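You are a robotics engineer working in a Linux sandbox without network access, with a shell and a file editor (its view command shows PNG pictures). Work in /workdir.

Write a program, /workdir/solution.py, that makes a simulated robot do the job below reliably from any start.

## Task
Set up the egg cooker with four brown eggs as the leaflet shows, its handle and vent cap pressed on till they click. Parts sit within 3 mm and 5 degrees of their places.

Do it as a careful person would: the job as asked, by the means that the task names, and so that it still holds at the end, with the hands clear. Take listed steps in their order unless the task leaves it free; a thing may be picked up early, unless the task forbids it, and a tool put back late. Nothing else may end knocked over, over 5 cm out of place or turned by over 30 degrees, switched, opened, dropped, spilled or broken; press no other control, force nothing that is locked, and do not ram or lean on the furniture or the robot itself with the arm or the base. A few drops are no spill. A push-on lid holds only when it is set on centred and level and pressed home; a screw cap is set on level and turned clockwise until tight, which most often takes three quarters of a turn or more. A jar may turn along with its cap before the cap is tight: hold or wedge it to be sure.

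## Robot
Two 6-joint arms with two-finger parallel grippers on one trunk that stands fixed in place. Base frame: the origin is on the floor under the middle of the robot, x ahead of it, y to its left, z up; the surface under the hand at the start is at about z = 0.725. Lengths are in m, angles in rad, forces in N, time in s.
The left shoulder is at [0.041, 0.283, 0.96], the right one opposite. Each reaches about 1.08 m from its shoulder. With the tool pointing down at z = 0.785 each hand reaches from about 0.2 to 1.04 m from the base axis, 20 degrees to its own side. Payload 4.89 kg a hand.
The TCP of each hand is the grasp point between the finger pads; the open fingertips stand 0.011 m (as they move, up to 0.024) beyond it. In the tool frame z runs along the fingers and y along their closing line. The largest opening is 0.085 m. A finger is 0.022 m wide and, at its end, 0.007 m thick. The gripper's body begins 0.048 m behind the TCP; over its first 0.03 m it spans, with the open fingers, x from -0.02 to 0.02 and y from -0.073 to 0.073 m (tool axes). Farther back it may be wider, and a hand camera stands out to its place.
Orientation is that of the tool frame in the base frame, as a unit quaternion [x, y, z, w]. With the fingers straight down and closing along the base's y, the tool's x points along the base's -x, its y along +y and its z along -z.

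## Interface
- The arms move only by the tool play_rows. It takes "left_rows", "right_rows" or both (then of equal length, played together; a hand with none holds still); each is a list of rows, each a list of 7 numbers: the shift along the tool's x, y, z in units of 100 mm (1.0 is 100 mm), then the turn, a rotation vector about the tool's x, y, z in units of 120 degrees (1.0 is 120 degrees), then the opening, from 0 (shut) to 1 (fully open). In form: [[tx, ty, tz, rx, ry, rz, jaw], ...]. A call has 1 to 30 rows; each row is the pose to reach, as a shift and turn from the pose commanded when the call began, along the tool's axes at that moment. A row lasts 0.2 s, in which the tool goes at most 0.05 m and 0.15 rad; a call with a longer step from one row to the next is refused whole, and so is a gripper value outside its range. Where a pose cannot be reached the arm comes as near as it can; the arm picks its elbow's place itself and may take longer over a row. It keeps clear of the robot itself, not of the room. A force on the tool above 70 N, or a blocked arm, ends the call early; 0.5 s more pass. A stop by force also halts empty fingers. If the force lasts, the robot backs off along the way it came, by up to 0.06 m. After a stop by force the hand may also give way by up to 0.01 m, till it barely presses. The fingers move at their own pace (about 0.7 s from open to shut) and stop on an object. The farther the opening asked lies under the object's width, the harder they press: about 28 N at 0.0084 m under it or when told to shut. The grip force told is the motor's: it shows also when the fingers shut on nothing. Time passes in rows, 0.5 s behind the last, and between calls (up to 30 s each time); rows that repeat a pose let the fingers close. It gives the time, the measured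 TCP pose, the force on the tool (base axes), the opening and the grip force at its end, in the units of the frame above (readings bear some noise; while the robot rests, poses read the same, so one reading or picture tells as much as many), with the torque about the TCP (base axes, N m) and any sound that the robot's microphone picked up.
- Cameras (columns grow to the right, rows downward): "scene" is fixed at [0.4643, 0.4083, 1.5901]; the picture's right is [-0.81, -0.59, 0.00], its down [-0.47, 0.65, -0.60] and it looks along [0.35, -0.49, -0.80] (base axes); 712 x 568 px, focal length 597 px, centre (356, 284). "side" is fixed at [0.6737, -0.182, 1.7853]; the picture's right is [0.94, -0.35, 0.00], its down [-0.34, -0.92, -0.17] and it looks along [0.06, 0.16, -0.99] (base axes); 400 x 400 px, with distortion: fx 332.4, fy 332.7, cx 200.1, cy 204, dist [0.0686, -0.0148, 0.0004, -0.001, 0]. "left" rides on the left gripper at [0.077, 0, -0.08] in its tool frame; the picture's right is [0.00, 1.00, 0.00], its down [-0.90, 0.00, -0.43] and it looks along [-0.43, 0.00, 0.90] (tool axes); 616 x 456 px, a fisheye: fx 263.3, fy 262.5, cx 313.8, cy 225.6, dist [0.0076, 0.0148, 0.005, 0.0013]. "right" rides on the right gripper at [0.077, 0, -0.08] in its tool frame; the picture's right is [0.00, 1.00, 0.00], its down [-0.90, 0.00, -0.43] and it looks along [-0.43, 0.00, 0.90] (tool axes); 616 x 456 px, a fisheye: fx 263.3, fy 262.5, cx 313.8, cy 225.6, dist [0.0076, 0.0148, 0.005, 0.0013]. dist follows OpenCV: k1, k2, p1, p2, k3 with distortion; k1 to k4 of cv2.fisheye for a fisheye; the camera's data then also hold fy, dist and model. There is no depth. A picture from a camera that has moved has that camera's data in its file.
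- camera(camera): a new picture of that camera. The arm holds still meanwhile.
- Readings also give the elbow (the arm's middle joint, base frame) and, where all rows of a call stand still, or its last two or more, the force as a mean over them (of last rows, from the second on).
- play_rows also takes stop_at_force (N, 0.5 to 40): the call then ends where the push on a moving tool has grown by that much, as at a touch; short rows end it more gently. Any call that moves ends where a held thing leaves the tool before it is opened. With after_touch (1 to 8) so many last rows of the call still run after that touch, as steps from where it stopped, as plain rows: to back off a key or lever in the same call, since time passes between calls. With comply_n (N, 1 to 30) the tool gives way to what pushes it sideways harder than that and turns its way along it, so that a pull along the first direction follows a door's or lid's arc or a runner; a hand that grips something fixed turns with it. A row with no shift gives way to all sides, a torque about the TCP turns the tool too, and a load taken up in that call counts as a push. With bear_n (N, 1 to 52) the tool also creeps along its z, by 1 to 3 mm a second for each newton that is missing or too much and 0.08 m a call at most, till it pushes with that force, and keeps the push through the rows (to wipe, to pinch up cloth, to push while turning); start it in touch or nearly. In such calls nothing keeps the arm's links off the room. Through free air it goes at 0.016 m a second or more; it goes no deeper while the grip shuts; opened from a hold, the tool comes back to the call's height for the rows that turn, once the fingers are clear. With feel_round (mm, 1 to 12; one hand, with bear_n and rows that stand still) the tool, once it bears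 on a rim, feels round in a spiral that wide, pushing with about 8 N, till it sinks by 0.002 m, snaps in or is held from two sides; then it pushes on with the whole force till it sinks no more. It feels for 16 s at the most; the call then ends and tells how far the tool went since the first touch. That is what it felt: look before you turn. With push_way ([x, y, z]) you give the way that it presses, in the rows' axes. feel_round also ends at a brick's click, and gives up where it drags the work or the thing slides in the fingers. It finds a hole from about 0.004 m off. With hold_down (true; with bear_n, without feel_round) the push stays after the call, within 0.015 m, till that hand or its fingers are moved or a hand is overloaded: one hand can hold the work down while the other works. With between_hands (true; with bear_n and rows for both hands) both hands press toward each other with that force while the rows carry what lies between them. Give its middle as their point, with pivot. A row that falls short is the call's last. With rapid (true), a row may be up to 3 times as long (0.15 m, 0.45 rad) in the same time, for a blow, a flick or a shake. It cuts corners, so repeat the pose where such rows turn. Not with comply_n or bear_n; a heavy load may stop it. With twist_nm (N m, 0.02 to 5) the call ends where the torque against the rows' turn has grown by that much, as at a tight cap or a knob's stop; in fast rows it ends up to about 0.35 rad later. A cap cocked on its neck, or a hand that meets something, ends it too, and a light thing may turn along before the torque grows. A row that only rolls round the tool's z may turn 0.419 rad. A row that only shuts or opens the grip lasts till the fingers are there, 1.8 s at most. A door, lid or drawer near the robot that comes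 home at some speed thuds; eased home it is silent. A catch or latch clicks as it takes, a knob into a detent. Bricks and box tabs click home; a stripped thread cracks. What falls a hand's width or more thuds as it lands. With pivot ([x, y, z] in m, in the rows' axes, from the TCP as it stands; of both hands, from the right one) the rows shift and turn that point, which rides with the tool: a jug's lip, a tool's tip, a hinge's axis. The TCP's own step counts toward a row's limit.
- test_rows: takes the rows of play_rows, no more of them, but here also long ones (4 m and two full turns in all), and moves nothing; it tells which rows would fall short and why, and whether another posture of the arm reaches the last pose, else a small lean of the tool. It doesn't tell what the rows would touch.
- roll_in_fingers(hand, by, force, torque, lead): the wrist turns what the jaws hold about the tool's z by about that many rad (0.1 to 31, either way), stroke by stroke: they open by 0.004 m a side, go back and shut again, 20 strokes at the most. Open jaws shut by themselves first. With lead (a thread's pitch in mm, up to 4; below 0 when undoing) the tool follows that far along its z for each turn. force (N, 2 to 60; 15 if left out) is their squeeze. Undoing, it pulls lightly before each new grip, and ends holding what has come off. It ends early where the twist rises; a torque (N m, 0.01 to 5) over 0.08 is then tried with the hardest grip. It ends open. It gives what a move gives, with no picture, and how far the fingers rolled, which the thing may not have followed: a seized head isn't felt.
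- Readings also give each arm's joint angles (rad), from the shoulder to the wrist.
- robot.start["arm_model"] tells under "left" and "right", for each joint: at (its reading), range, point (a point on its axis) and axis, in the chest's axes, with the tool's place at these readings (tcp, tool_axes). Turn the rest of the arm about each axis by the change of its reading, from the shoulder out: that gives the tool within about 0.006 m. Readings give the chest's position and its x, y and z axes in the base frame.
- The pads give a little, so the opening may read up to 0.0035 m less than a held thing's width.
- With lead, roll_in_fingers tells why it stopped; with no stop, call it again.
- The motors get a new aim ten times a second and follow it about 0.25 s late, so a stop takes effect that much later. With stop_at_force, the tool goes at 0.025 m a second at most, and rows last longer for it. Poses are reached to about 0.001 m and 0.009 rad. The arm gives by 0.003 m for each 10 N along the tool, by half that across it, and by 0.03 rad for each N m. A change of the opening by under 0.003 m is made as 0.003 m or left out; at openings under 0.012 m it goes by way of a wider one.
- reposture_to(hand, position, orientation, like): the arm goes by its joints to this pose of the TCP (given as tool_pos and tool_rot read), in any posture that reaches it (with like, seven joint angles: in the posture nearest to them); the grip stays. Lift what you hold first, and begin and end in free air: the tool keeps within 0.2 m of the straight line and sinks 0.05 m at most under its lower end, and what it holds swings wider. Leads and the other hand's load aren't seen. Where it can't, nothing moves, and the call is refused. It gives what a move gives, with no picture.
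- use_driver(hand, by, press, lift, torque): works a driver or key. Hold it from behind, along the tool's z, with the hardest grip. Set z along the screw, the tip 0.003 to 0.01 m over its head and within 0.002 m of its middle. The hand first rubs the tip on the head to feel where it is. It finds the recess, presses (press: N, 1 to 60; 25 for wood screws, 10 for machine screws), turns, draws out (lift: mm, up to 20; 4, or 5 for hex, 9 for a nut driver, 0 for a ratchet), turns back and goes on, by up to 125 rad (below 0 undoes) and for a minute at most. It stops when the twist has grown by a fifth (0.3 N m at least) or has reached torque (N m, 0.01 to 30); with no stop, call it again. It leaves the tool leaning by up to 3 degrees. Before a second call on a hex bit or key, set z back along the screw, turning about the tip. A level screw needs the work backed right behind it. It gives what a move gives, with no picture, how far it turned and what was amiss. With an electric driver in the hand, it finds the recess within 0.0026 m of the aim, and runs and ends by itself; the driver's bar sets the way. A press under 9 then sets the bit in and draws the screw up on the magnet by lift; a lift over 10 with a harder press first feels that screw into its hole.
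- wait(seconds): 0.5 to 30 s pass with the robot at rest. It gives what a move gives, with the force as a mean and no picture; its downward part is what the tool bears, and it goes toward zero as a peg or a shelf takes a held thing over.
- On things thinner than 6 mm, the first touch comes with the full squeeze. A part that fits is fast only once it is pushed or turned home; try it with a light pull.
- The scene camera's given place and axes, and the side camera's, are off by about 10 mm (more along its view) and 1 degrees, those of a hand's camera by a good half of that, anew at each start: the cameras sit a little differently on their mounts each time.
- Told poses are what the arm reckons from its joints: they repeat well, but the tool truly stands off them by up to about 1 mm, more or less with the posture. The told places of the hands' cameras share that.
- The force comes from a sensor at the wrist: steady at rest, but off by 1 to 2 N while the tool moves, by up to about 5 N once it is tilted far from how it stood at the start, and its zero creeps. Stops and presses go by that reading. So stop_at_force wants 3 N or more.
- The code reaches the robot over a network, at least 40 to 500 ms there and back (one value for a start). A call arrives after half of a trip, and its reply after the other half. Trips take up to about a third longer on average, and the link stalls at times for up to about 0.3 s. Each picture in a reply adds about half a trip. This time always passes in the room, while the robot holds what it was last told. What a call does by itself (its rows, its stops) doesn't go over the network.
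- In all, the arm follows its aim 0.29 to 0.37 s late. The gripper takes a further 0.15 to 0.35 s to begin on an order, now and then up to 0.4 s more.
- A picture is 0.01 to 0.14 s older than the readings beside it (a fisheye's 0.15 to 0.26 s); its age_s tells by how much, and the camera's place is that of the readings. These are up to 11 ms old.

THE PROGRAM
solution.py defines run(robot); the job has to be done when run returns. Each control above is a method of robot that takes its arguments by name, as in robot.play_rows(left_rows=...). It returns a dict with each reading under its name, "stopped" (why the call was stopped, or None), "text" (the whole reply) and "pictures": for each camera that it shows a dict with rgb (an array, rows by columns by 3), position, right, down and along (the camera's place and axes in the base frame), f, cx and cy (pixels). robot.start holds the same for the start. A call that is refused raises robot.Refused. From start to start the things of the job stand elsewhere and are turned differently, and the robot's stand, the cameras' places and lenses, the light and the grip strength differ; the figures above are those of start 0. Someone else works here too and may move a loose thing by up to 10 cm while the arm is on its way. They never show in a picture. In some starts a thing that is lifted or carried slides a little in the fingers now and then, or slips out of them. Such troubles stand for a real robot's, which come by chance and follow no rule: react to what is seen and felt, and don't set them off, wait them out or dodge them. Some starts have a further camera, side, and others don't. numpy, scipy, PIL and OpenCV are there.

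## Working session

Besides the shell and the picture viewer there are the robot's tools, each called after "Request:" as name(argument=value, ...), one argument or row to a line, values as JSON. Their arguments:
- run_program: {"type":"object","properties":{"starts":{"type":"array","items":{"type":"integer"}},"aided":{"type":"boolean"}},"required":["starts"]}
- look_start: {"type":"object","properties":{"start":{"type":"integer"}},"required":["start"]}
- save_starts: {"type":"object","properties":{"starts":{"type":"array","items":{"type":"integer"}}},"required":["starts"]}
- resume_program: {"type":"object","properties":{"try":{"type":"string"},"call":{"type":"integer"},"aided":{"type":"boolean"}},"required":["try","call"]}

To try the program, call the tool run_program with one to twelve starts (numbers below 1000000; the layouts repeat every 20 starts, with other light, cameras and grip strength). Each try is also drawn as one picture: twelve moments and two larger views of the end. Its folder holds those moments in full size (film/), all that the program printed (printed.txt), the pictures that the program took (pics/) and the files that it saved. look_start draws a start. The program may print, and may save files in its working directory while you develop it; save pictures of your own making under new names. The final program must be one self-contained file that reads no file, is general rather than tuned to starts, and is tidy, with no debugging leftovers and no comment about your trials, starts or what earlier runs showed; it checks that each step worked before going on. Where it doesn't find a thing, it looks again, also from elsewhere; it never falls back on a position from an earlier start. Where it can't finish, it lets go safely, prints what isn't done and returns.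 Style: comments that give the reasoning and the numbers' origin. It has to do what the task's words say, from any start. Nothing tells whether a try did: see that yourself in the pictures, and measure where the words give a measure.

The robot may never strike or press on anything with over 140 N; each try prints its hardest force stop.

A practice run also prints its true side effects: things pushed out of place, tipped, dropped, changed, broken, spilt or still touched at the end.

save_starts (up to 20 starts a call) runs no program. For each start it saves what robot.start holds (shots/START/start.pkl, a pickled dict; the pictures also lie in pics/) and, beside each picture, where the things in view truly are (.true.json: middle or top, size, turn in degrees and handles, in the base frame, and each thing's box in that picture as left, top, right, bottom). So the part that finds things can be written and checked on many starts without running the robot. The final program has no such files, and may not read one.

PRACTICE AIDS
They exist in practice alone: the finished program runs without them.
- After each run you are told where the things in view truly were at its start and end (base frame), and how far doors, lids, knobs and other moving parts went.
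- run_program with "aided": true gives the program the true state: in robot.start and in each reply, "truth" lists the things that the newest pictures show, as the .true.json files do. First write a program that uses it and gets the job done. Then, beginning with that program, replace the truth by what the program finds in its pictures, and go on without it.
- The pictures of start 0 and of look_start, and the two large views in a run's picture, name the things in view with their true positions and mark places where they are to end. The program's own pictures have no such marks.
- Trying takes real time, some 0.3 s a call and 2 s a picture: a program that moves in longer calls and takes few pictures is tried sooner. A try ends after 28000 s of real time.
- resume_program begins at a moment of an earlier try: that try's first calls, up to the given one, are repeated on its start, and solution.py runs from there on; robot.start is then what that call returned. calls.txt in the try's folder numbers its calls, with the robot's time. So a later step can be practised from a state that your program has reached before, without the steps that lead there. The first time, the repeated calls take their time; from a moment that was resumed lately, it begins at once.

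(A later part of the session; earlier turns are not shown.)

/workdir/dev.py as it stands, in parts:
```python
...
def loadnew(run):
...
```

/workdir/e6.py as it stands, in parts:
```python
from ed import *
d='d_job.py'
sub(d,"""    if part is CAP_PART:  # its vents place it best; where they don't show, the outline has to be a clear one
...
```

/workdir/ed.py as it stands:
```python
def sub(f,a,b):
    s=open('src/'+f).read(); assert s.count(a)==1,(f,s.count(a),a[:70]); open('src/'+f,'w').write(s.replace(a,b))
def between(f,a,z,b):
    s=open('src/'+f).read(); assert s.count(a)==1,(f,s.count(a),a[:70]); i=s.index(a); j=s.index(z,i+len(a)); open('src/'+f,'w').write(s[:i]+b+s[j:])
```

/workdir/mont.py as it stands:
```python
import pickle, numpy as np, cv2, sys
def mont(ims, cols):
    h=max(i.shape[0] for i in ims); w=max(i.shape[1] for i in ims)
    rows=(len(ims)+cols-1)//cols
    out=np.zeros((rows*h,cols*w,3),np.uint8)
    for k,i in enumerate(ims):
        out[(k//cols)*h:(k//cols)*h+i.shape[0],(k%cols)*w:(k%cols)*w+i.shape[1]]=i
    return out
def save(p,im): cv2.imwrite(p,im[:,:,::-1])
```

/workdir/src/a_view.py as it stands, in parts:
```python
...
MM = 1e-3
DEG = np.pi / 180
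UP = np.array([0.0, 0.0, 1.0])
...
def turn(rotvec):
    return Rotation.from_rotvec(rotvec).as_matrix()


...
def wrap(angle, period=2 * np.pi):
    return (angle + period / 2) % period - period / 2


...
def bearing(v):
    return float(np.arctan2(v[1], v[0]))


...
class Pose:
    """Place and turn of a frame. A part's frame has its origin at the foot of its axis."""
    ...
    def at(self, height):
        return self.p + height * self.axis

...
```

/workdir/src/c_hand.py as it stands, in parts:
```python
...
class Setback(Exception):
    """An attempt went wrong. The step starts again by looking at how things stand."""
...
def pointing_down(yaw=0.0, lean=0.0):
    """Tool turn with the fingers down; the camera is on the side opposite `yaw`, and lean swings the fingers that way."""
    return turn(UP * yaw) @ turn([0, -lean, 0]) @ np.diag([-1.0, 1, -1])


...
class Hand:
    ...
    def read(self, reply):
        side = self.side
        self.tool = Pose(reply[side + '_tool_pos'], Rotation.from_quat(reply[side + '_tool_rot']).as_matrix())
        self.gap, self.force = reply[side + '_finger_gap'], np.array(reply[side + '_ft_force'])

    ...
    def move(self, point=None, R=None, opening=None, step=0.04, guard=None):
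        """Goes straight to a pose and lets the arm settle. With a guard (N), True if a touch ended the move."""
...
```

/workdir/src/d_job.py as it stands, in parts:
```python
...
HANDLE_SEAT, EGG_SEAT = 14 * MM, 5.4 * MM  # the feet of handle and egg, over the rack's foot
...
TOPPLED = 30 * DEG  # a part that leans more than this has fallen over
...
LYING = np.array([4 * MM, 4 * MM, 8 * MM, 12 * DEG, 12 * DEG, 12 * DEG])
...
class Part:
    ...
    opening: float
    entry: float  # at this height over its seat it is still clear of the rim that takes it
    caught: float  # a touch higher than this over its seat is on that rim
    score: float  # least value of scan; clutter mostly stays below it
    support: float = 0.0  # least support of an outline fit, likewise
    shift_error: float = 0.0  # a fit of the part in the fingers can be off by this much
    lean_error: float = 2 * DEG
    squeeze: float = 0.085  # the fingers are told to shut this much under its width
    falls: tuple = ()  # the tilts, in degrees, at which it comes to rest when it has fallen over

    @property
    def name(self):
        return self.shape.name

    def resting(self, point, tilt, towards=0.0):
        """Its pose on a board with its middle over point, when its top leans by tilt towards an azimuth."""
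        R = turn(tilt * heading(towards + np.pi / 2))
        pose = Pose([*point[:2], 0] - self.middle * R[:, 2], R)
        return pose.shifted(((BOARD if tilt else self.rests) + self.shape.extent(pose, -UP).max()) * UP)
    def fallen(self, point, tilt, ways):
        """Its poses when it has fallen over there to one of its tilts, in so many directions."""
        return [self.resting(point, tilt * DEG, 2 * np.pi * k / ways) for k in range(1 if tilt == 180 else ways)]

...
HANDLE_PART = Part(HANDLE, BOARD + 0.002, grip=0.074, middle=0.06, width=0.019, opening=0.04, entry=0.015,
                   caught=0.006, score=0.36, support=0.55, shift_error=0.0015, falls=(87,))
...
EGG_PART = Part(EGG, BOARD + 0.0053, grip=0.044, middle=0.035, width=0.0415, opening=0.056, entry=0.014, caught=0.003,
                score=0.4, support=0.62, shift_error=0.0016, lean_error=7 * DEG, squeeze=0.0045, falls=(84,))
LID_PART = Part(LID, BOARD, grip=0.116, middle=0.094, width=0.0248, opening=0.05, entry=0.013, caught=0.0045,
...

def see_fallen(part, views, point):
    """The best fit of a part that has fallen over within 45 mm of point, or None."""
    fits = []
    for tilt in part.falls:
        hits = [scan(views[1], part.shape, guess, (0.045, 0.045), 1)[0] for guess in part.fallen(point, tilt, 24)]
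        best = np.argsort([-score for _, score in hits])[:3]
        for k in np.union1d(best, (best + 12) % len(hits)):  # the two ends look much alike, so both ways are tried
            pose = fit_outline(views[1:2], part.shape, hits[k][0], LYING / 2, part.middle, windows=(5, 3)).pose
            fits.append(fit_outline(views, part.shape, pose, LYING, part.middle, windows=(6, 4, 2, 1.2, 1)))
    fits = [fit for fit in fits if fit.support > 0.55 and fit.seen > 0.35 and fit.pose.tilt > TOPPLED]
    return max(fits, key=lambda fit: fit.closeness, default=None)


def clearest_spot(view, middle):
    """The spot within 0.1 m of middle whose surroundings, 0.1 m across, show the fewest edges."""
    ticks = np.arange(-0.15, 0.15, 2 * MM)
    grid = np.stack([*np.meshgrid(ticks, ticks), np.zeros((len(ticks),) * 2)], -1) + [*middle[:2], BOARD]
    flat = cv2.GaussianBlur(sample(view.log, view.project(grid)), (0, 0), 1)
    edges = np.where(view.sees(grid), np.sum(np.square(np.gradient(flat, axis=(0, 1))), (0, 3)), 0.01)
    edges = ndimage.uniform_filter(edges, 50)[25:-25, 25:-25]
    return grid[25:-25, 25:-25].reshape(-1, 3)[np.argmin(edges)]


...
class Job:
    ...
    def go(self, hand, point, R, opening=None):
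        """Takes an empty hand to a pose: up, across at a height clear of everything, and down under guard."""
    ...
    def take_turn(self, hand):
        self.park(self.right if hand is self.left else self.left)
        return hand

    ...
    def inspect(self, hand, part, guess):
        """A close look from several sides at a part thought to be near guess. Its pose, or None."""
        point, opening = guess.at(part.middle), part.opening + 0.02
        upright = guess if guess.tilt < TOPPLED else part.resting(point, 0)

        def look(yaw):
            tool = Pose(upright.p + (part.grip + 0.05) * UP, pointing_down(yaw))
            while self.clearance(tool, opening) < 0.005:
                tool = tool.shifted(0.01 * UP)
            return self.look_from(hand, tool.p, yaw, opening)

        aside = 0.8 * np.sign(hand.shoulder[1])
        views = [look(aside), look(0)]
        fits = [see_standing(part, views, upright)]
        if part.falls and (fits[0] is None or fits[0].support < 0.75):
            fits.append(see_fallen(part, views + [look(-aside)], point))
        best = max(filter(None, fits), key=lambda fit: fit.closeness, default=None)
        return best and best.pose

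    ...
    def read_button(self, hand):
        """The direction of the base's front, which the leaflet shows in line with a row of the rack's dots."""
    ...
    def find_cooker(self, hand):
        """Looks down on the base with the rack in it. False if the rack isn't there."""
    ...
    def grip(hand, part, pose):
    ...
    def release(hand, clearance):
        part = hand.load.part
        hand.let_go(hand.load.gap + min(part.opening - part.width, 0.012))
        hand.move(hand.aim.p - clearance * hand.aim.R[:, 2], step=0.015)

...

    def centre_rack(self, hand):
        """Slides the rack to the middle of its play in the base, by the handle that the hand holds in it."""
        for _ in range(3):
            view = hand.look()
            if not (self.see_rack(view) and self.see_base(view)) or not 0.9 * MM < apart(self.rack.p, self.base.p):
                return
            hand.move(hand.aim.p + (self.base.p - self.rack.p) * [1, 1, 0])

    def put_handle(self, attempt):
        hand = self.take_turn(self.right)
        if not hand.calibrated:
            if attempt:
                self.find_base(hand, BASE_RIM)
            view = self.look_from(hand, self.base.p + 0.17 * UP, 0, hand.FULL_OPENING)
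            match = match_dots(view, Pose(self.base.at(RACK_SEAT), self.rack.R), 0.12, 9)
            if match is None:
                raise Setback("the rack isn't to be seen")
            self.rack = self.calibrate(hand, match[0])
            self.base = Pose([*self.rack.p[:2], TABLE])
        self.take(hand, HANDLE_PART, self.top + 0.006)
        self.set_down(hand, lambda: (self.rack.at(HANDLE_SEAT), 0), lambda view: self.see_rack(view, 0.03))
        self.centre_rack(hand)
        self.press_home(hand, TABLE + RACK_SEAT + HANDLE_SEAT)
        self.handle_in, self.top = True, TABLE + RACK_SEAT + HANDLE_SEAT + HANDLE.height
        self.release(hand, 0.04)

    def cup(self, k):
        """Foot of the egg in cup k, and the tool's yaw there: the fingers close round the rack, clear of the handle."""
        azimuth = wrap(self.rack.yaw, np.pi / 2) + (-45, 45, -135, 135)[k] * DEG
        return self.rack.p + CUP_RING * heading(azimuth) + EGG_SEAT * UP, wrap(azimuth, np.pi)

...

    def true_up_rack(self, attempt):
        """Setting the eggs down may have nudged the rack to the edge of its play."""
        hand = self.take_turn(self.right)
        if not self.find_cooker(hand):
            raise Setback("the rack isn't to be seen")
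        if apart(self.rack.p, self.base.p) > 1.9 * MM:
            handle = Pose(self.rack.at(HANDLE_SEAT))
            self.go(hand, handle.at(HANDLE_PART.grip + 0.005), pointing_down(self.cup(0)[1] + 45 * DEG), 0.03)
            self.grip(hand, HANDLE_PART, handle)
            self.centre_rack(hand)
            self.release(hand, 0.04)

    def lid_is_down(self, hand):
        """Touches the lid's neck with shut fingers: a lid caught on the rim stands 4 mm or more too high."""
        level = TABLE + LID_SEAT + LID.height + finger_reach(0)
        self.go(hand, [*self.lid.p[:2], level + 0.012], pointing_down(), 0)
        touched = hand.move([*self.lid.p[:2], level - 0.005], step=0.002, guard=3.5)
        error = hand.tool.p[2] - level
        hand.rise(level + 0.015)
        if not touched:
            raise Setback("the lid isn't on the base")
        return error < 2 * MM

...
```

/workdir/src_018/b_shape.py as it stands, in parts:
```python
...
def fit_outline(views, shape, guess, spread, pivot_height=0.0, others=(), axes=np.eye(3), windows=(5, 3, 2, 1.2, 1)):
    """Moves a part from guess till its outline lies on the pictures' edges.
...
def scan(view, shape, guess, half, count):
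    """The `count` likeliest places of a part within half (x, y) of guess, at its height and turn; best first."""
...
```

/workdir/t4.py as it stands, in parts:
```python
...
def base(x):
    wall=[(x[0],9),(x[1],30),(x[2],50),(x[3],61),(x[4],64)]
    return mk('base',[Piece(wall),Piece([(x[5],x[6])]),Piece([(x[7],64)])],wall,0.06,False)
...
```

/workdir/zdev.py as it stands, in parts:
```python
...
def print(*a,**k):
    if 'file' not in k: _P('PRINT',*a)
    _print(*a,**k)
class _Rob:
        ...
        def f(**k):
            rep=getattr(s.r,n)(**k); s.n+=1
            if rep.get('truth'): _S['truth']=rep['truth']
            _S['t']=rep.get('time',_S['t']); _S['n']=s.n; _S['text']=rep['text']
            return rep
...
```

View /workdir/v/a.png

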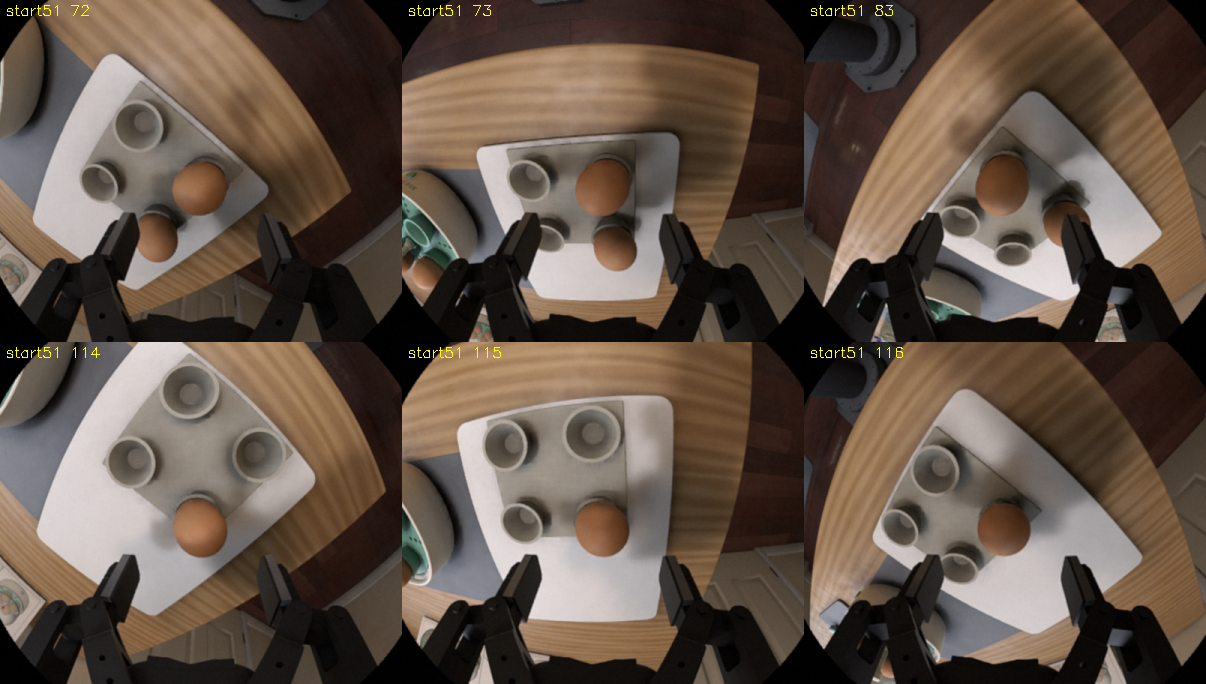

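```bash
cd /workdir && cat > t34.py <<'EOF'
exec(open('dev.py').read())
V=loadnew('runs/019_start51')
for ids,pt in (((81,82,83),(692,212)),((114,115,116),(763,226))):
    views=[V[i] for i in ids]; point=np.r_[np.array(pt)*MM,0.77]
    part=EGG_PART
    for tilt in (20,50,84,130,160):
        t0=time.time()
        hits = [scan(views[1], part.shape, guess, (0.045, 0.045), 1)[0] for guess in part.fallen(point, tilt, 24)]
        best = np.argsort([-score for _, score in hits])[:3]
        fits=[]
        for k in np.union1d(best, (best + 12) % len(hits)):
            pose = fit_outline(views[1:2], part.shape, hits[k][0], LYING / 2, part.middle, windows=(5, 3)).pose
            fits.append(fit_outline(views, part.shape, pose, LYING, part.middle, windows=(6, 4, 2, 1.2, 1)))
        fits.sort(key=lambda f:-f.closeness)
        print(ids,tilt,round(time.time()-t0,1),[f'{f.support:.2f}/{f.closeness:.2f} t{f.pose.tilt/DEG:.0f}>{bearing(f.pose.axis)/DEG:.0f} {f.pose.at(0.0286)*1e3}' for f in fits[:3]])
EOF
python3 t34.py; for r in runs/01[69]*; do grep -B1 -E 'CLOSE_IN egg' $r/trace.txt | grep -oE 'fit egg \[[0-9]+, [0-9]+\] sup [0-9.]+' | awk '{printf "%s ",$NF}'; done; echo;  for n in handle cap; do for r in runs/019*; do grep -B1 -E "CLOSE_IN $n" $r/trace.txt | grep -oE "fit $n \[[0-9]+, [0-9]+\] sup [0-9.]+" | awk '{printf "%s ",$NF}'; done; echo; done
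```

```text
(81, 82, 83) 20 3.2 ['0.92/0.72 t20>-82 [689.98 214.26 768.84]', '0.94/0.70 t25>-62 [689.19 214.51 768.79]', '0.95/0.70 t25>-63 [689.2  214.51 768.79]']
(81, 82, 83) 50 3.3 ['0.96/0.71 t25>-62 [689.19 214.53 768.79]', '0.95/0.70 t26>-62 [689.18 214.54 768.78]', '0.94/0.70 t25>-63 [689.22 214.54 768.76]']
(81, 82, 83) 84 3.0 ['0.52/0.37 t114>-23 [688.96 213.55 772.78]', '0.49/0.37 t114>-24 [688.97 213.56 772.74]', '0.47/0.34 t77>140 [693.12 211.78 765.37]']
(81, 82, 83) 130 2.7 ['0.67/0.44 t160>105 [689.78 212.9  772.47]', '0.67/0.43 t159>109 [689.81 212.88 772.49]', '0.69/0.43 t160>106 [689.76 212.91 772.54]']
(81, 82, 83) 160 2.5 ['0.62/0.44 t166>96 [689.37 213.36 772.41]', '0.63/0.43 t172>101 [689.72 213.69 771.24]', '0.63/0.43 t166>96 [689.36 213.37 772.4 ]']
(114, 115, 116) 20 2.3 ['0.95/0.82 t19>110 [763.21 224.35 768.89]', '0.94/0.82 t19>109 [763.19 224.35 768.86]', '0.94/0.82 t19>109 [763.17 224.35 768.88]']
(114, 115, 116) 50 2.4 ['0.94/0.81 t19>110 [763.2  224.38 768.86]', '0.94/0.81 t19>112 [763.29 224.37 768.86]', '0.94/0.78 t23>87 [762.57 223.86 768.68]']
(114, 115, 116) 84 2.5 ['0.55/0.38 t59>-160 [766.32 226.42 769.5 ]', '0.54/0.38 t59>-162 [766.38 226.31 769.42]', '0.48/0.35 t120>19 [763.73 224.95 770.21]']
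(114, 115, 116) 130 2.3 ['0.77/0.57 t163>-64 [762.76 225.43 772.91]', '0.73/0.57 t160>-77 [762.82 225.7  773.17]', '0.52/0.41 t132>20 [762.27 225.39 773.44]']
(114, 115, 116) 160 2.4 ['0.77/0.58 t163>-56 [762.62 225.46 773.  ]', '0.78/0.58 t163>-56 [762.62 225.45 773.01]', '0.77/0.57 t163>-57 [762.66 225.43 772.95]']
0.96 0.96 0.87 0.92 0.92 0.93 0.88 0.95 0.87 0.84 0.95 0.94 0.87 0.95 0.91 0.90 0.99 0.93 0.92 0.91 0.87 0.95 0.93 0.90 0.97 0.94 0.92 0.92 0.92 0.97 0.96 0.97 0.79 0.79 0.90 0.96 0.95 0.94 0.97 0.94 0.97 0.92 0.96 0.90 0.91 0.96 0.91 0.97 0.97 0.87 0.91 
0.83 0.86 0.89 0.78 0.79 0.79 0.87 0.83 0.76 0.79 0.76 0.83 
0.83 0.85 0.81 0.86 0.81 0.79 0.84 0.85 0.82 0.79 0.84 0.83 0.85 
```

```bash
cd /workdir && for r in runs/019_start45 $(grep -l "STEP true_up" runs/01[468]*/trace.txt | xargs -n1 dirname); do n=$(sed -n '/STEP true_up/,/STEP put_lid/p' $r/trace.txt | grep -c 'dots'); if [ $n -gt 1 ]; then echo "== $r"; sed -n '/STEP true_up/,/STEP put_lid/p' $r/trace.txt | grep -E 'dots|fit base|play r' | sed -E 's/ +/ /g; s/lean\[-?0.0 -?0.0\] //' | cut -c1-130; fi; done | head -70
```

```text
== runs/019_start45
 352.3 play r 11 [782.7 -41.7 894.7] e [-0.8 0.3 -0.3] F [-0.2 -0.4 0.0] gap 85.3 
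 352.3 dots 76 6 [783.4 -39.3 775.1] yaw 9.4 
 352.3 fit base [76] sup 0.87 seen 1.00 [783.5 -41.3 725.0] yaw -0.0 
 354.8 play r 4 [783.3 -38.4 868.1] e [-0.1 0.9 -0.0] F [-0.1 0.4 0.0] gap 30.0 {'stop_at_force': 5} 
 356.2 play r 1 [783.4 -39.3 868.1] e [0.0 -0.3 -0.0] F [-0.3 -0.8 -0.2] gap 18.8 
 356.2 dots 77 None None 
 358.0 play r 1 [783.4 -39.3 868.1] e [0.0 -0.2 -0.0] F [0.0 0.3 0.1] gap 30.4 
 359.6 play r 4 [783.3 -39.5 908.5] e [-0.2 -0.4 0.4] F [0.3 0.8 -0.5] gap 30.4 
== runs/016_start40
 366.9 play r 11 [774.3 -51.5 894.3] e [-0.3 0.9 -0.7] F [-0.1 -0.6 -0.8] gap 85.2 
 366.9 dots 77 11 [772.9 -50.5 774.5] lean[-0.0 -0.4] yaw 22.5 | err[-0.1 0.4 -0.5] ttilt 0 tyaw 22
 366.9 fit base [77] sup 0.92 seen 1.00 [774.8 -50.9 725.0] yaw 0.0 | err[-0.2 1.1 0.0] ttilt 0 tyaw 22
 369.6 play r 4 [773.4 -50.9 867.9] e [0.5 -0.3 0.4] F [0.1 0.2 -0.2] gap 30.0 {'stop_at_force': 5} 
 371.0 play r 1 [773.4 -51.0 867.8] e [0.4 -0.3 0.1] F [0.3 0.2 -0.2] gap 18.9 
 371.0 dots 78 None None 
 372.9 play r 1 [773.4 -51.0 867.9] e [0.2 -0.2 0.2] F [0.2 0.5 -0.1] gap 30.8 
 374.5 play r 4 [772.7 -51.1 907.2] e [-0.6 -0.1 -0.6] F [0.2 -0.2 -0.4] gap 30.8 
```

```bash
cd /workdir && cat > e7.py <<'EOF'
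from ed import *
d='d_job.py'
between(d,"def see_fallen(part, views, point):","def clearest_spot",'''def see_fallen(part, views, point):
    """The best fit of a part that has fallen within 45 mm of point, or None."""
    fits = []
    for tilt in part.falls + part.propped:
        hits = [scan(views[1], part.shape, guess, (0.045, 0.045), 1)[0] for guess in part.fallen(point, tilt, 24)]
        best = np.argsort([-score for _, score in hits])[:3]
        for k in np.union1d(best, (best + 12) % len(hits)):  # the two ends look much alike, so both ways are tried
            pose = fit_outline(views[1:2], part.shape, hits[k][0], LYING / 2, part.middle, windows=(5, 3)).pose
            fits.append(fit_outline(views, part.shape, pose, LYING, part.middle, windows=(6, 4, 2, 1.2, 1)))
    fits = [fit for fit in fits if fit.support > 0.55 and fit.seen > 0.35 and (fit.pose.tilt > TOPPLED or part.propped)]
    return max(fits, key=lambda fit: fit.closeness, default=None)


''')
sub(d,"""    falls: tuple = ()  # the tilts, in degrees, at which it comes to rest when it has fallen over
""","""    falls: tuple = ()  # the tilts, in degrees, at which it comes to rest when it has fallen over
    propped: tuple = ()  # further tilts to start a fit from, if it can fall into a holder and lean there anyhow
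""")
sub(d,"squeeze=0.0045, falls=(84,))","squeeze=0.0045, falls=(84,),\n                propped=(20, 50, 130, 160))")
sub(d,"""        if part.falls and (fits[0] is None or fits[0].support < 0.75):
""","""        doubtful = fits[0] is None or fits[0].support < part.support + 0.22 or fits[0].pose.tilt > part.lean_error
        if part.falls and doubtful:
""")
between(d,"    def centre_rack(self, hand):","    def put_handle","")
sub(d,"        self.centre_rack(hand)\n        self.press_home","        self.press_home")
between(d,"    def true_up_rack(self, attempt):","    def lid_is_down",'''    def true_up_rack(self, attempt):
        """The rack has 1.7 mm of play, and handle and eggs nudge it. So it is slid to the middle by its handle."""
        hand = self.take_turn(self.right)
        for _ in range(2):
            if not self.find_cooker(hand):
                raise Setback("the rack isn't to be seen")
            shift = (self.base.p - self.rack.p) * [1, 1, 0]
            twist = wrap(self.read_button(hand) - self.rack.yaw, np.pi / 2)
            if np.linalg.norm(shift) < 1.2 * MM and abs(twist) < 2.2 * DEG:
                return
            handle = Pose(self.rack.at(HANDLE_SEAT))
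            self.go(hand, handle.at(HANDLE_PART.grip + 0.005), pointing_down(self.cup(0)[1] + 45 * DEG), 0.03)
            self.grip(hand, HANDLE_PART, handle)
            hand.clicked = True  # it is fast, so it must not be lifted
            hand.move(hand.aim.p + shift, turn(UP * twist) @ hand.aim.R)
            self.release(hand, 0.04)

''')
EOF
python3 e7.py && ./mk.sh zdev.py && cat slips.py && python3 slips.py 2>&1 | tail -30
```

```text
1573 solution.py
import glob,re,sys
for r in sorted(glob.glob('runs/01*')+glob.glob('runs/0[2-9]*')):
    try: L=open(r+'/trace.txt').read().split('\n')
    except: continue
    for i,l in enumerate(L):
        if 'SLIP' in l:
            j=i
            while j>0 and not re.search(r'play . 1 ',L[j]): j-=1
            P=[x for x in L[j:i+1] if ' play ' in x]
            name=[x for x in L[i:i+3] if 'PRINT' in x]
            g=lambda x:[float(v) for v in re.search(r'\[([^\]]*)\]',x).group(1).split()]
            a,b=g(P[0]),g(P[-1])
            print(r[5:],name[0].split('PRINT')[1].split(':')[1][:16] if name else '', 'dt %.1f'%(float(l.split()[0])-float(L[j].split()[0])),'calls',len(P)-1,'dz %.0f dxy %.0f'%(b[2]-a[2],((b[0]-a[0])**2+(b[1]-a[1])**2)**.5))
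011_start25  it slipped out  dt 2.1 calls 1 dz 20 dxy 0
012_start1  the rack slippe dt 3.8 calls 2 dz 74 dxy 0
012_start1  the lid slipped dt 4.3 calls 2 dz 108 dxy 0
012_start1  the lid slipped dt 2.2 calls 1 dz 20 dxy 0
012_start1  dt 71.0 calls 25 dz 160 dxy 36
012_start16  dt 101.3 calls 39 dz 160 dxy 85
012_start19  dt 37.6 calls 18 dz 160 dxy 101
012_start4  the egg slipped dt 2.1 calls 1 dz 20 dxy 0
012_start4  the egg slipped dt 3.9 calls 2 dz 102 dxy 1
012_start6  the lid slipped dt 4.5 calls 2 dz 126 dxy 0
012_start6  the lid slipped dt 1.8 calls 1 dz 20 dxy 0
012_start6  the cap slipped dt 7.3 calls 3 dz 166 dxy 128
014_start28  the egg slipped dt 4.3 calls 2 dz 119 dxy 0
014_start28  the egg slipped dt 3.8 calls 2 dz 77 dxy 4
014_start28  the egg slipped dt 2.5 calls 1 dz 20 dxy 3
014_start28  the lid slipped dt 1.6 calls 1 dz 20 dxy 0
014_start29  the lid slipped dt 4.2 calls 2 dz 99 dxy 0
014_start31  the cap slipped dt 7.9 calls 3 dz 165 dxy 173
016_start40  the cap slipped dt 5.3 calls 2 dz 165 dxy 1
016_start41  the cap slipped dt 7.3 calls 3 dz 166 dxy 107
018_start1  the handle slip dt 2.6 calls 1 dz 104 dxy 0
019_start51  the egg slipped dt 3.7 calls 2 dz 75 dxy 0
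019_start51  the egg slipped dt 3.8 calls 2 dz 82 dxy 0
019_start54  the handle slip dt 2.0 calls 1 dz 20 dxy 0
019_start54  the cap slipped dt 4.1 calls 2 dz 104 dxy 0
```

Request:
run_program(
  starts=[51,56,57,58,59,60,61,62,63,64,65,66],
  aided=true,
)

```text
start 51: the program ran to its end; ended at 486 s after 274 calls; force stops 0; side effects: none; picture: runs/020_start51/film.png
truly, at the start (base frame, m): egg cooker base middle [0.788, -0.055, 0.757], turned -99.0 degrees; egg rack middle [0.884, 0.181, 0.745], turned -87.0 degrees; brown egg middle [0.689, 0.217, 0.767], turned -87.0 degrees; brown egg middle [0.764, 0.221, 0.767], turned -87.0 degrees; brown egg middle [0.693, 0.142, 0.767], turned -87.0 degrees; brown egg middle [0.768, 0.146, 0.767], turned -87.0 degrees; dome lid middle [0.835, -0.323, 0.786], turned -102.0 degrees; rack handle middle [0.696, -0.233, 0.769], turned -102.0 degrees; steam vent cap middle [0.673, -0.34, 0.745], turned -102.0 degrees; grey prep board middle [0.777, -0.311, 0.735], turned -102.0 degrees; white prep board middle [0.808, 0.186, 0.741], turned -87.0 degrees; yellow beaker middle [0.885, -0.55, 0.769], turned -90.0 degrees
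truly, at the end (base frame, m): egg cooker base middle [0.773, -0.056, 0.757], turned -99.0 degrees; egg rack middle [0.773, -0.056, 0.787], turned -99.0 degrees; brown egg middle [0.8, -0.092, 0.809], turned -140.0 degrees; brown egg middle [0.747, -0.021, 0.809], turned -140.0 degrees; brown egg middle [0.809, -0.03, 0.809], turned -46.0 degrees; brown egg middle [0.738, -0.083, 0.809], turned -42.0 degrees; dome lid middle [0.773, -0.056, 0.834], turned -101.0 degrees; rack handle middle [0.773, -0.056, 0.823], turned -102.0 degrees; steam vent cap middle [0.773, -0.056, 0.891], turned -101.0 degrees; grey prep board middle [0.777, -0.311, 0.735], turned -102.0 degrees; white prep board middle [0.808, 0.186, 0.741], turned -87.0 degrees; yellow beaker middle [0.885, -0.55, 0.769], turned -90.0 degrees
The egg cooker is set up.

start 56: the program ran to its end; ended at 487 s after 319 calls; force stops 0; side effects: none; picture: runs/020_start56/film.png
truly, at the start (base frame, m): egg cooker base middle [0.799, -0.017, 0.757], turned -93.0 degrees; egg rack middle [0.85, 0.206, 0.745], turned -99.0 degrees; brown egg middle [0.667, 0.283, 0.767], turned -99.0 degrees; brown egg middle [0.742, 0.271, 0.767], turned -99.0 degrees; brown egg middle [0.656, 0.208, 0.767], turned -99.0 degrees; brown egg middle [0.73, 0.197, 0.767], turned -99.0 degrees; dome lid middle [0.868, -0.279, 0.786], turned -82.0 degrees; rack handle middle [0.706, -0.24, 0.769], turned -82.0 degrees; steam vent cap middle [0.721, -0.349, 0.745], turned -82.0 degrees; white prep board middle [0.778, 0.227, 0.741], turned -99.0 degrees
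truly, at the end (base frame, m): egg cooker base middle [0.799, -0.017, 0.757], turned -93.0 degrees; egg rack middle [0.8, -0.018, 0.787], turned -93.0 degrees; brown egg middle [0.83, -0.051, 0.809], turned -149.0 degrees; brown egg middle [0.77, 0.016, 0.809], turned -151.0 degrees; brown egg middle [0.833, 0.012, 0.809], turned -58.0 degrees; brown egg middle [0.767, -0.047, 0.809], turned -60.0 degrees; dome lid middle [0.799, -0.018, 0.834], turned -82.0 degrees; rack handle middle [0.8, -0.018, 0.823], turned -79.0 degrees; steam vent cap middle [0.799, -0.018, 0.891], turned -79.0 degrees; white prep board middle [0.778, 0.227, 0.741], turned -99.0 degrees; grey prep board middle [0.808, -0.287, 0.735], turned -82.0 degrees; yellow beaker middle [0.885, -0.55, 0.769], turned -90.0 degrees
egg 1 into its cup: the egg slipped out of the fingers
egg 4 into its cup: the egg doesn't stand upright in its cup
The egg cooker is set up.

start 57: the program ran to its end; ended at 514 s after 278 calls; force stops 0; side effects: none; picture: runs/020_start57/film.png
truly, at the start (base frame, m): egg cooker base middle [0.864, -0.015, 0.757], turned -80.0 degrees; egg rack middle [0.895, 0.236, 0.745], turned -91.0 degrees; brown egg middle [0.703, 0.287, 0.767], turned -91.0 degrees; brown egg middle [0.778, 0.286, 0.767], turned -91.0 degrees; brown egg middle [0.702, 0.212, 0.767], turned -91.0 degrees; brown egg middle [0.777, 0.211, 0.767], turned -91.0 degrees; dome lid middle [0.811, -0.304, 0.786], turned -89.0 degrees; rack handle middle [0.655, -0.246, 0.769], turned -89.0 degrees; steam vent cap middle [0.657, -0.356, 0.745], turned -89.0 degrees; white prep board middle [0.82, 0.248, 0.741], turned -91.0 degrees; grey prep board middle [0.751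, -0.305, 0.735], turned -89.0 degrees
truly, at the end (base frame, m): egg cooker base middle [0.798, -0.017, 0.757], turned -82.0 degrees; egg rack middle [0.798, -0.016, 0.787], turned -82.0 degrees; brown egg middle [0.825, 0.019, 0.809], turned -38.0 degrees; brown egg middle [0.771, -0.052, 0.809], turned -38.0 degrees; brown egg middle [0.834, -0.043, 0.809], turned -128.0 degrees; brown egg middle [0.762, 0.01, 0.809], turned -128.0 degrees; dome lid middle [0.797, -0.017, 0.834], turned -89.0 degrees; rack handle middle [0.798, -0.016, 0.823], turned -89.0 degrees; steam vent cap middle [0.797, -0.017, 0.891], turned -89.0 degrees; grey prep board middle [0.751, -0.305, 0.735], turned -89.0 degrees; white prep board middle [0.82, 0.248, 0.741], turned -91.0 degrees; yellow beaker middle [0.885, -0.55, 0.769], turned -90.0 degrees
The egg cooker is set up.

start 58: the program ran to its end; ended at 522 s after 317 calls; force stops 0; side effects: none; picture: runs/020_start58/film.png
truly, at the start (base frame, m): egg cooker base middle [0.839, -0.091, 0.757], turned -82.0 degrees; egg rack middle [0.854, 0.205, 0.745], turned -80.0 degrees; brown egg middle [0.656, 0.22, 0.767], turned -80.0 degrees; brown egg middle [0.73, 0.233, 0.767], turned -80.0 degrees; brown egg middle [0.669, 0.146, 0.767], turned -80.0 degrees; brown egg middle [0.743, 0.159, 0.767], turned -80.0 degrees; dome lid middle [0.826, -0.35, 0.786], turned -82.0 degrees; rack handle middle [0.664, -0.312, 0.769], turned -82.0 degrees; steam vent cap middle [0.679, -0.421, 0.745], turned -82.0 degrees; grey prep board middle [0.766, -0.358, 0.735], turned -82.0 degrees; white prep board middle [0.778, 0.203, 0.741], turned -80.0 degrees
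truly, at the end (base frame, m): egg cooker base middle [0.748, -0.09, 0.757], turned -81.0 degrees; egg rack middle [0.748, -0.09, 0.787], turned -80.0 degrees; brown egg middle [0.722, -0.126, 0.809], turned -25.0 degrees; brown egg middle [0.712, -0.064, 0.809], turned -115.0 degrees; brown egg middle [0.774, -0.053, 0.809], turned -25.0 degrees; brown egg middle [0.785, -0.116, 0.809], turned -114.0 degrees; dome lid middle [0.748, -0.09, 0.834], turned -77.0 degrees; rack handle middle [0.748, -0.09, 0.823], turned -80.0 degrees; steam vent cap middle [0.748, -0.09, 0.891], turned -79.0 degrees; grey prep board middle [0.766, -0.358, 0.735], turned -82.0 degrees; white prep board middle [0.778, 0.203, 0.741], turned -80.0 degrees; yellow beaker middle [0.885, -0.55, 0.769], turned -90.0 degrees
egg 1 into its cup: the egg slipped out of the fingers
The egg cooker is set up.

start 59: the program ran to its end; ended at 514 s after 288 calls; force stops 0; side effects: none; picture: runs/020_start59/film.png
truly, at the start (base frame, m): egg cooker base middle [0.819, -0.056, 0.757], turned -77.0 degrees; egg rack middle [0.864, 0.232, 0.745], turned -84.0 degrees; brown egg middle [0.668, 0.259, 0.767], turned -84.0 degrees; brown egg middle [0.742, 0.267, 0.767], turned -84.0 degrees; brown egg middle [0.676, 0.185, 0.767], turned -84.0 degrees; brown egg middle [0.75, 0.192, 0.767], turned -84.0 degrees; dome lid middle [0.83, -0.313, 0.786], turned -87.0 degrees; rack handle middle [0.672, -0.262, 0.769], turned -87.0 degrees; steam vent cap middle [0.678, -0.372, 0.745], turned -87.0 degrees; grey prep board middle [0.77, -0.317, 0.735], turned -87.0 degrees; white prep board middle [0.789, 0.234, 0.741], turned -84.0 degrees; yellow beaker middle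 [0.885, -0.55, 0.769], turned -90.0 degrees; green beaker middle [0.98, -0.505, 0.769], turned -90.0 degrees
truly, at the end (base frame, m): egg cooker base middle [0.734, -0.115, 0.757], turned -81.0 degrees; egg rack middle [0.734, -0.116, 0.787], turned -80.0 degrees; brown egg middle [0.759, -0.079, 0.809], turned -28.0 degrees; brown egg middle [0.77, -0.141, 0.809], turned -118.0 degrees; brown egg middle [0.708, -0.152, 0.809], turned -28.0 degrees; brown egg middle [0.697, -0.09, 0.809], turned -119.0 degrees; dome lid middle [0.734, -0.114, 0.834], turned -87.0 degrees; rack handle middle [0.734, -0.116, 0.823], turned -86.0 degrees; steam vent cap middle [0.734, -0.114, 0.891], turned -87.0 degrees; grey prep board middle [0.77, -0.317, 0.735], turned -87.0 degrees; white prep board middle [0.789, 0.234, 0.741], turned -84.0 degrees; yellow beaker middle [0.885, -0.55, 0.769], turned -90.0 degrees
rack into the base: the hand touched something on its way down
The egg cooker is set up.

start 60: the program ran to its end; ended at 435 s after 275 calls; force stops 0; side effects: none; picture: runs/020_start60/film.png
truly, at the start (base frame, m): egg cooker base middle [0.789, -0.052, 0.757], turned -69.0 degrees; egg rack middle [0.861, 0.201, 0.745], turned -86.0 degrees; brown egg middle [0.666, 0.235, 0.767], turned -86.0 degrees; brown egg middle [0.74, 0.24, 0.767], turned -86.0 degrees; brown egg middle [0.671, 0.16, 0.767], turned -86.0 degrees; brown egg middle [0.746, 0.165, 0.767], turned -86.0 degrees; dome lid middle [0.874, -0.33, 0.786], turned -98.0 degrees; rack handle middle [0.729, -0.251, 0.769], turned -98.0 degrees; steam vent cap middle [0.714, -0.36, 0.745], turned -98.0 degrees; grey prep board middle [0.815, -0.323, 0.735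], turned -98.0 degrees; white prep board middle [0.786, 0.206, 0.741], turned -86.0 degrees; yellow beaker middle [0.885, -0.55, 0.769], turned -90.0 degrees
truly, at the end (base frame, m): egg cooker base middle [0.774, -0.051, 0.757], turned -68.0 degrees; egg rack middle [0.775, -0.051, 0.787], turned -69.0 degrees; brown egg middle [0.792, -0.01, 0.809], turned -19.0 degrees; brown egg middle [0.815, -0.068, 0.809], turned -109.0 degrees; brown egg middle [0.757, -0.091, 0.809], turned -19.0 degrees; brown egg middle [0.734, -0.033, 0.809], turned -110.0 degrees; dome lid middle [0.773, -0.051, 0.834], turned -98.0 degrees; rack handle middle [0.775, -0.051, 0.823], turned -97.0 degrees; steam vent cap middle [0.773, -0.051, 0.891], turned -98.0 degrees; white prep board middle [0.786, 0.206, 0.741], turned -86.0 degrees; grey prep board middle [0.815, -0.323, 0.735], turned -98.0 degrees; yellow beaker middle [0.885, -0.55, 0.769], turned -90.0 degrees
The egg cooker is set up.

start 61: the program ran to its end; ended at 1124 s after 654 calls; force stops 0; side effects: none; picture: runs/020_start61/film.png
truly, at the start (base frame, m): egg cooker base middle [0.818, -0.038, 0.757], turned -86.0 degrees; egg rack middle [0.881, 0.205, 0.745], turned -97.0 degrees; brown egg middle [0.695, 0.275, 0.767], turned -97.0 degrees; brown egg middle [0.77, 0.266, 0.767], turned -97.0 degrees; brown egg middle [0.687, 0.2, 0.767], turned -97.0 degrees; brown egg middle [0.761, 0.191, 0.767], turned -97.0 degrees; dome lid middle [0.826, -0.293, 0.786], turned -96.0 degrees; rack handle middle [0.678, -0.217, 0.769], turned -96.0 degrees; steam vent cap middle [0.667, -0.326, 0.745], turned -96.0 degrees; white prep board middle [0.808, 0.224, 0.741], turned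 -97.0 degrees; grey prep board middle [0.766, -0.286, 0.735], turned -96.0 degrees
truly, at the end (base frame, m): egg cooker base middle [0.783, -0.037, 0.757], turned -85.0 degrees; egg rack middle [0.784, -0.037, 0.787], turned -84.0 degrees; brown egg middle [0.818, -0.065, 0.809], turned -136.0 degrees; brown egg middle [0.75, -0.009, 0.809], turned -139.0 degrees; brown egg middle [0.812, -0.003, 0.809], turned -47.0 degrees; brown egg middle [0.756, -0.072, 0.809], turned -47.0 degrees; dome lid middle [0.784, -0.038, 0.834], turned -100.0 degrees; rack handle middle [0.784, -0.037, 0.823], turned -96.0 degrees; steam vent cap middle [0.784, -0.038, 0.891], turned 78.0 degrees; grey prep board middle [0.766, -0.286, 0.735], turned -96.0 degrees; white prep board middle [0.808, 0.224, 0.741], turned -97.0 degrees; yellow beaker middle [0.885, -0.55, 0.769], turned -90.0 degrees
The cap has fallen over.
vent cap onto the lid: the cap slipped out of the fingers
The cap has fallen over.
The cap has fallen over.
vent cap onto the lid: the cap doesn't go into its place
The cap has fallen over.
vent cap onto the lid: the cap doesn't go into its place
The cap has fallen over.
The egg cooker is set up.

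start 62: the program ran to its end; ended at 452 s after 282 calls; force stops 0; side effects: none; picture: runs/020_start62/film.png
truly, at the start (base frame, m): egg cooker base middle [0.851, -0.067, 0.757], turned -111.0 degrees; egg rack middle [0.825, 0.172, 0.745], turned -88.0 degrees; brown egg middle [0.631, 0.213, 0.767], turned -88.0 degrees; brown egg middle [0.705, 0.215, 0.767], turned -88.0 degrees; brown egg middle [0.633, 0.138, 0.767], turned -88.0 degrees; brown egg middle [0.708, 0.14, 0.767], turned -88.0 degrees; dome lid middle [0.823, -0.308, 0.786], turned -91.0 degrees; rack handle middle [0.669, -0.245, 0.769], turned -91.0 degrees; steam vent cap middle [0.667, -0.355, 0.745], turned -91.0 degrees; grey prep board middle [0.763, -0.307, 0.735], turned -91.0 degrees; white prep board middle [0.749, 0.179, 0.741], turned -88.0 degrees; yellow beaker middle [0.885, -0.55, 0.769], turned -90.0 degrees; green beaker middle [0.98, -0.505, 0.769], turned -90.0 degrees
truly, at the end (base frame, m): egg cooker base middle [0.764, -0.073, 0.757], turned -115.0 degrees; egg rack middle [0.764, -0.074, 0.787], turned -115.0 degrees; brown egg middle [0.806, -0.058, 0.809], turned -63.0 degrees; brown egg middle [0.78, -0.116, 0.809], turned -153.0 degrees; brown egg middle [0.749, -0.032, 0.809], turned -158.0 degrees; brown egg middle [0.723, -0.089, 0.809], turned -68.0 degrees; dome lid middle [0.763, -0.073, 0.834], turned -96.0 degrees; rack handle middle [0.764, -0.074, 0.823], turned -104.0 degrees; steam vent cap middle [0.763, -0.073, 0.891], turned -91.0 degrees; grey prep board middle [0.763, -0.307, 0.735], turned -91.0 degrees; white prep board middle [0.749, 0.179, 0.741], turned -88.0 degrees; yellow beaker middle [0.885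, -0.55, 0.769], turned -90.0 degrees
The egg cooker is set up.

start 63: the program ran to its end; ended at 540 s after 279 calls; force stops 0; side effects: none; picture: runs/020_start63/film.png
truly, at the start (base frame, m): egg cooker base middle [0.821, -0.061, 0.757], turned -79.0 degrees; egg rack middle [0.893, 0.183, 0.745], turned -91.0 degrees; brown egg middle [0.702, 0.235, 0.767], turned -91.0 degrees; brown egg middle [0.777, 0.233, 0.767], turned -91.0 degrees; brown egg middle [0.7, 0.16, 0.767], turned -91.0 degrees; brown egg middle [0.775, 0.158, 0.767], turned -91.0 degrees; dome lid middle [0.889, -0.308, 0.786], turned -89.0 degrees; rack handle middle [0.734, -0.25, 0.769], turned -89.0 degrees; steam vent cap middle [0.735, -0.36, 0.745], turned -89.0 degrees; grey prep board middle [0.829, -0.309, 0.735], turned -89.0 degrees; yellow beaker middle [0.885, -0.55, 0.769], turned -90.0 degrees; white prep board middle [0.818, 0.195, 0.741], turned -91.0 degrees; green beaker middle [0.98, -0.505, 0.769], turned -90.0 degrees; yellow beaker lid middle [0.875, -0.655, 0.735], turned -90.0 degrees
truly, at the end (base frame, m): egg cooker base middle [0.768, -0.063, 0.757], turned -81.0 degrees; egg rack middle [0.768, -0.063, 0.787], turned -81.0 degrees; brown egg middle [0.795, -0.027, 0.809], turned -38.0 degrees; brown egg middle [0.732, -0.037, 0.809], turned -128.0 degrees; brown egg middle [0.804, -0.089, 0.809], turned -127.0 degrees; brown egg middle [0.742, -0.099, 0.809], turned -38.0 degrees; dome lid middle [0.768, -0.063, 0.834], turned -89.0 degrees; rack handle middle [0.768, -0.063, 0.823], turned -89.0 degrees; steam vent cap middle [0.768, -0.063, 0.891], turned -89.0 degrees; grey prep board middle [0.829, -0.309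, 0.735], turned -89.0 degrees; white prep board middle [0.818, 0.195, 0.741], turned -91.0 degrees; yellow beaker middle [0.885, -0.55, 0.769], turned -90.0 degrees
The egg cooker is set up.

start 64: the program ran to its end; ended at 593 s after 336 calls; force stops 0; side effects: none; picture: runs/020_start64/film.png
truly, at the start (base frame, m): egg cooker base middle [0.808, -0.084, 0.757], turned -98.0 degrees; egg rack middle [0.876, 0.2, 0.745], turned -99.0 degrees; brown egg middle [0.693, 0.277, 0.767], turned -99.0 degrees; brown egg middle [0.767, 0.265, 0.767], turned -99.0 degrees; brown egg middle [0.682, 0.202, 0.767], turned -99.0 degrees; brown egg middle [0.756, 0.191, 0.767], turned -99.0 degrees; dome lid middle [0.808, -0.36, 0.786], turned -96.0 degrees; rack handle middle [0.66, -0.284, 0.769], turned -96.0 degrees; steam vent cap middle [0.649, -0.394, 0.745], turned -96.0 degrees; white prep board middle [0.803, 0.221, 0.741], turned -99.0 degrees; grey prep board middle [0.748, -0.354, 0.735], turned -96.0 degrees
truly, at the end (base frame, m): egg cooker base middle [0.752, -0.085, 0.757], turned -99.0 degrees; egg rack middle [0.752, -0.085, 0.787], turned -99.0 degrees; brown egg middle [0.788, -0.058, 0.809], turned -63.0 degrees; brown egg middle [0.778, -0.121, 0.809], turned -156.0 degrees; brown egg middle [0.726, -0.049, 0.809], turned -154.0 degrees; brown egg middle [0.716, -0.111, 0.809], turned -65.0 degrees; dome lid middle [0.751, -0.084, 0.834], turned -100.0 degrees; rack handle middle [0.752, -0.085, 0.823], turned -96.0 degrees; steam vent cap middle [0.751, -0.084, 0.891], turned -97.0 degrees; grey prep board middle [0.748, -0.354, 0.735], turned -96.0 degrees; white prep board middle [0.803, 0.221, 0.741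], turned -99.0 degrees; yellow beaker middle [0.885, -0.55, 0.769], turned -90.0 degrees
rack into the base: the rack slipped out of the fingers
lid onto the base: the lid slipped out of the fingers
lid onto the base: the lid slipped out of the fingers
The egg cooker is set up.

start 65: the program ran to its end; ended at 925 s after 527 calls; force stops 0; side effects: none; picture: runs/020_start65/film.png
truly, at the start (base frame, m): egg cooker base middle [0.841, -0.038, 0.757], turned -79.0 degrees; egg rack middle [0.875, 0.198, 0.745], turned -95.0 degrees; brown egg middle [0.688, 0.264, 0.767], turned -95.0 degrees; brown egg middle [0.763, 0.257, 0.767], turned -95.0 degrees; brown egg middle [0.681, 0.189, 0.767], turned -95.0 degrees; brown egg middle [0.756, 0.182, 0.767], turned -95.0 degrees; dome lid middle [0.811, -0.302, 0.786], turned -94.0 degrees; rack handle middle [0.661, -0.232, 0.769], turned -94.0 degrees; steam vent cap middle [0.653, -0.341, 0.745], turned -94.0 degrees; white prep board middle [0.802, 0.215, 0.741], turned -95.0 degrees; grey prep board middle [0.751, -0.298, 0.735], turned -94.0 degrees
truly, at the end (base frame, m): egg cooker base middle [0.783, -0.041, 0.757], turned -81.0 degrees; egg rack middle [0.784, -0.041, 0.787], turned -81.0 degrees; brown egg middle [0.81, -0.005, 0.809], turned -42.0 degrees; brown egg middle [0.82, -0.067, 0.809], turned -132.0 degrees; brown egg middle [0.758, -0.077, 0.809], turned -42.0 degrees; brown egg middle [0.748, -0.015, 0.809], turned -132.0 degrees; dome lid middle [0.783, -0.041, 0.834], turned -94.0 degrees; rack handle middle [0.784, -0.041, 0.823], turned -95.0 degrees; steam vent cap middle [0.775, -0.041, 0.899], turned 101.0 degrees; grey prep board middle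 [0.751, -0.298, 0.735], turned -94.0 degrees; white prep board middle [0.802, 0.215, 0.741], turned -95.0 degrees; yellow beaker middle [0.885, -0.55, 0.769], turned -90.0 degrees
vent cap onto the lid: the cap slipped out of the fingers
vent cap onto the lid: the cap slipped out of the fingers
The cap has fallen over.
vent cap onto the lid: the cap doesn't go into its place
The cap has fallen over.
vent cap onto the lid: the cap didn't click
The cap has fallen over.
No click was heard, but the cap is down on its seat.
Stopped: the cap clicked, but doesn't look to be in its place. Not done: vent cap onto the lid

start 66: the program ran to its end; ended at 469 s after 294 calls; force stops 0; side effects: none; picture: runs/020_start66/film.png
truly, at the start (base frame, m): egg cooker base middle [0.784, -0.067, 0.757], turned -84.0 degrees; egg rack middle [0.874, 0.178, 0.745], turned -104.0 degrees; brown egg middle [0.699, 0.272, 0.767], turned -104.0 degrees; brown egg middle [0.772, 0.253, 0.767], turned -104.0 degrees; brown egg middle [0.68, 0.2, 0.767], turned -104.0 degrees; brown egg middle [0.753, 0.181, 0.767], turned -104.0 degrees; dome lid middle [0.82, -0.33, 0.786], turned -75.0 degrees; rack handle middle [0.655, -0.311, 0.769], turned -75.0 degrees; steam vent cap middle [0.683, -0.418, 0.745], turned -75.0 degrees; grey prep board middle [0.762, -0.345, 0.735], turned -75.0 degrees; white prep board middle [0.803, 0.207, 0.741], turned -104.0 degrees; yellow beaker middle [0.885, -0.55, 0.769], turned -90.0 degrees
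truly, at the end (base frame, m): egg cooker base middle [0.765, -0.066, 0.757], turned -84.0 degrees; egg rack middle [0.766, -0.066, 0.787], turned -84.0 degrees; brown egg middle [0.8, -0.094, 0.809], turned -143.0 degrees; brown egg middle [0.794, -0.031, 0.809], turned -53.0 degrees; brown egg middle [0.731, -0.038, 0.809], turned -143.0 degrees; brown egg middle [0.738, -0.101, 0.809], turned -53.0 degrees; dome lid middle [0.766, -0.066, 0.834], turned -75.0 degrees; rack handle middle [0.766, -0.066, 0.823], turned -76.0 degrees; steam vent cap middle [0.766, -0.066, 0.891], turned -75.0 degrees; grey prep board middle [0.762, -0.345, 0.735], turned -75.0 degrees; white prep board middle [0.803, 0.206, 0.741], turned -104.0 degrees; yellow beaker middle [0.885, -0.55, 0.769], turned -90.0 degrees
The egg cooker is set up.
```

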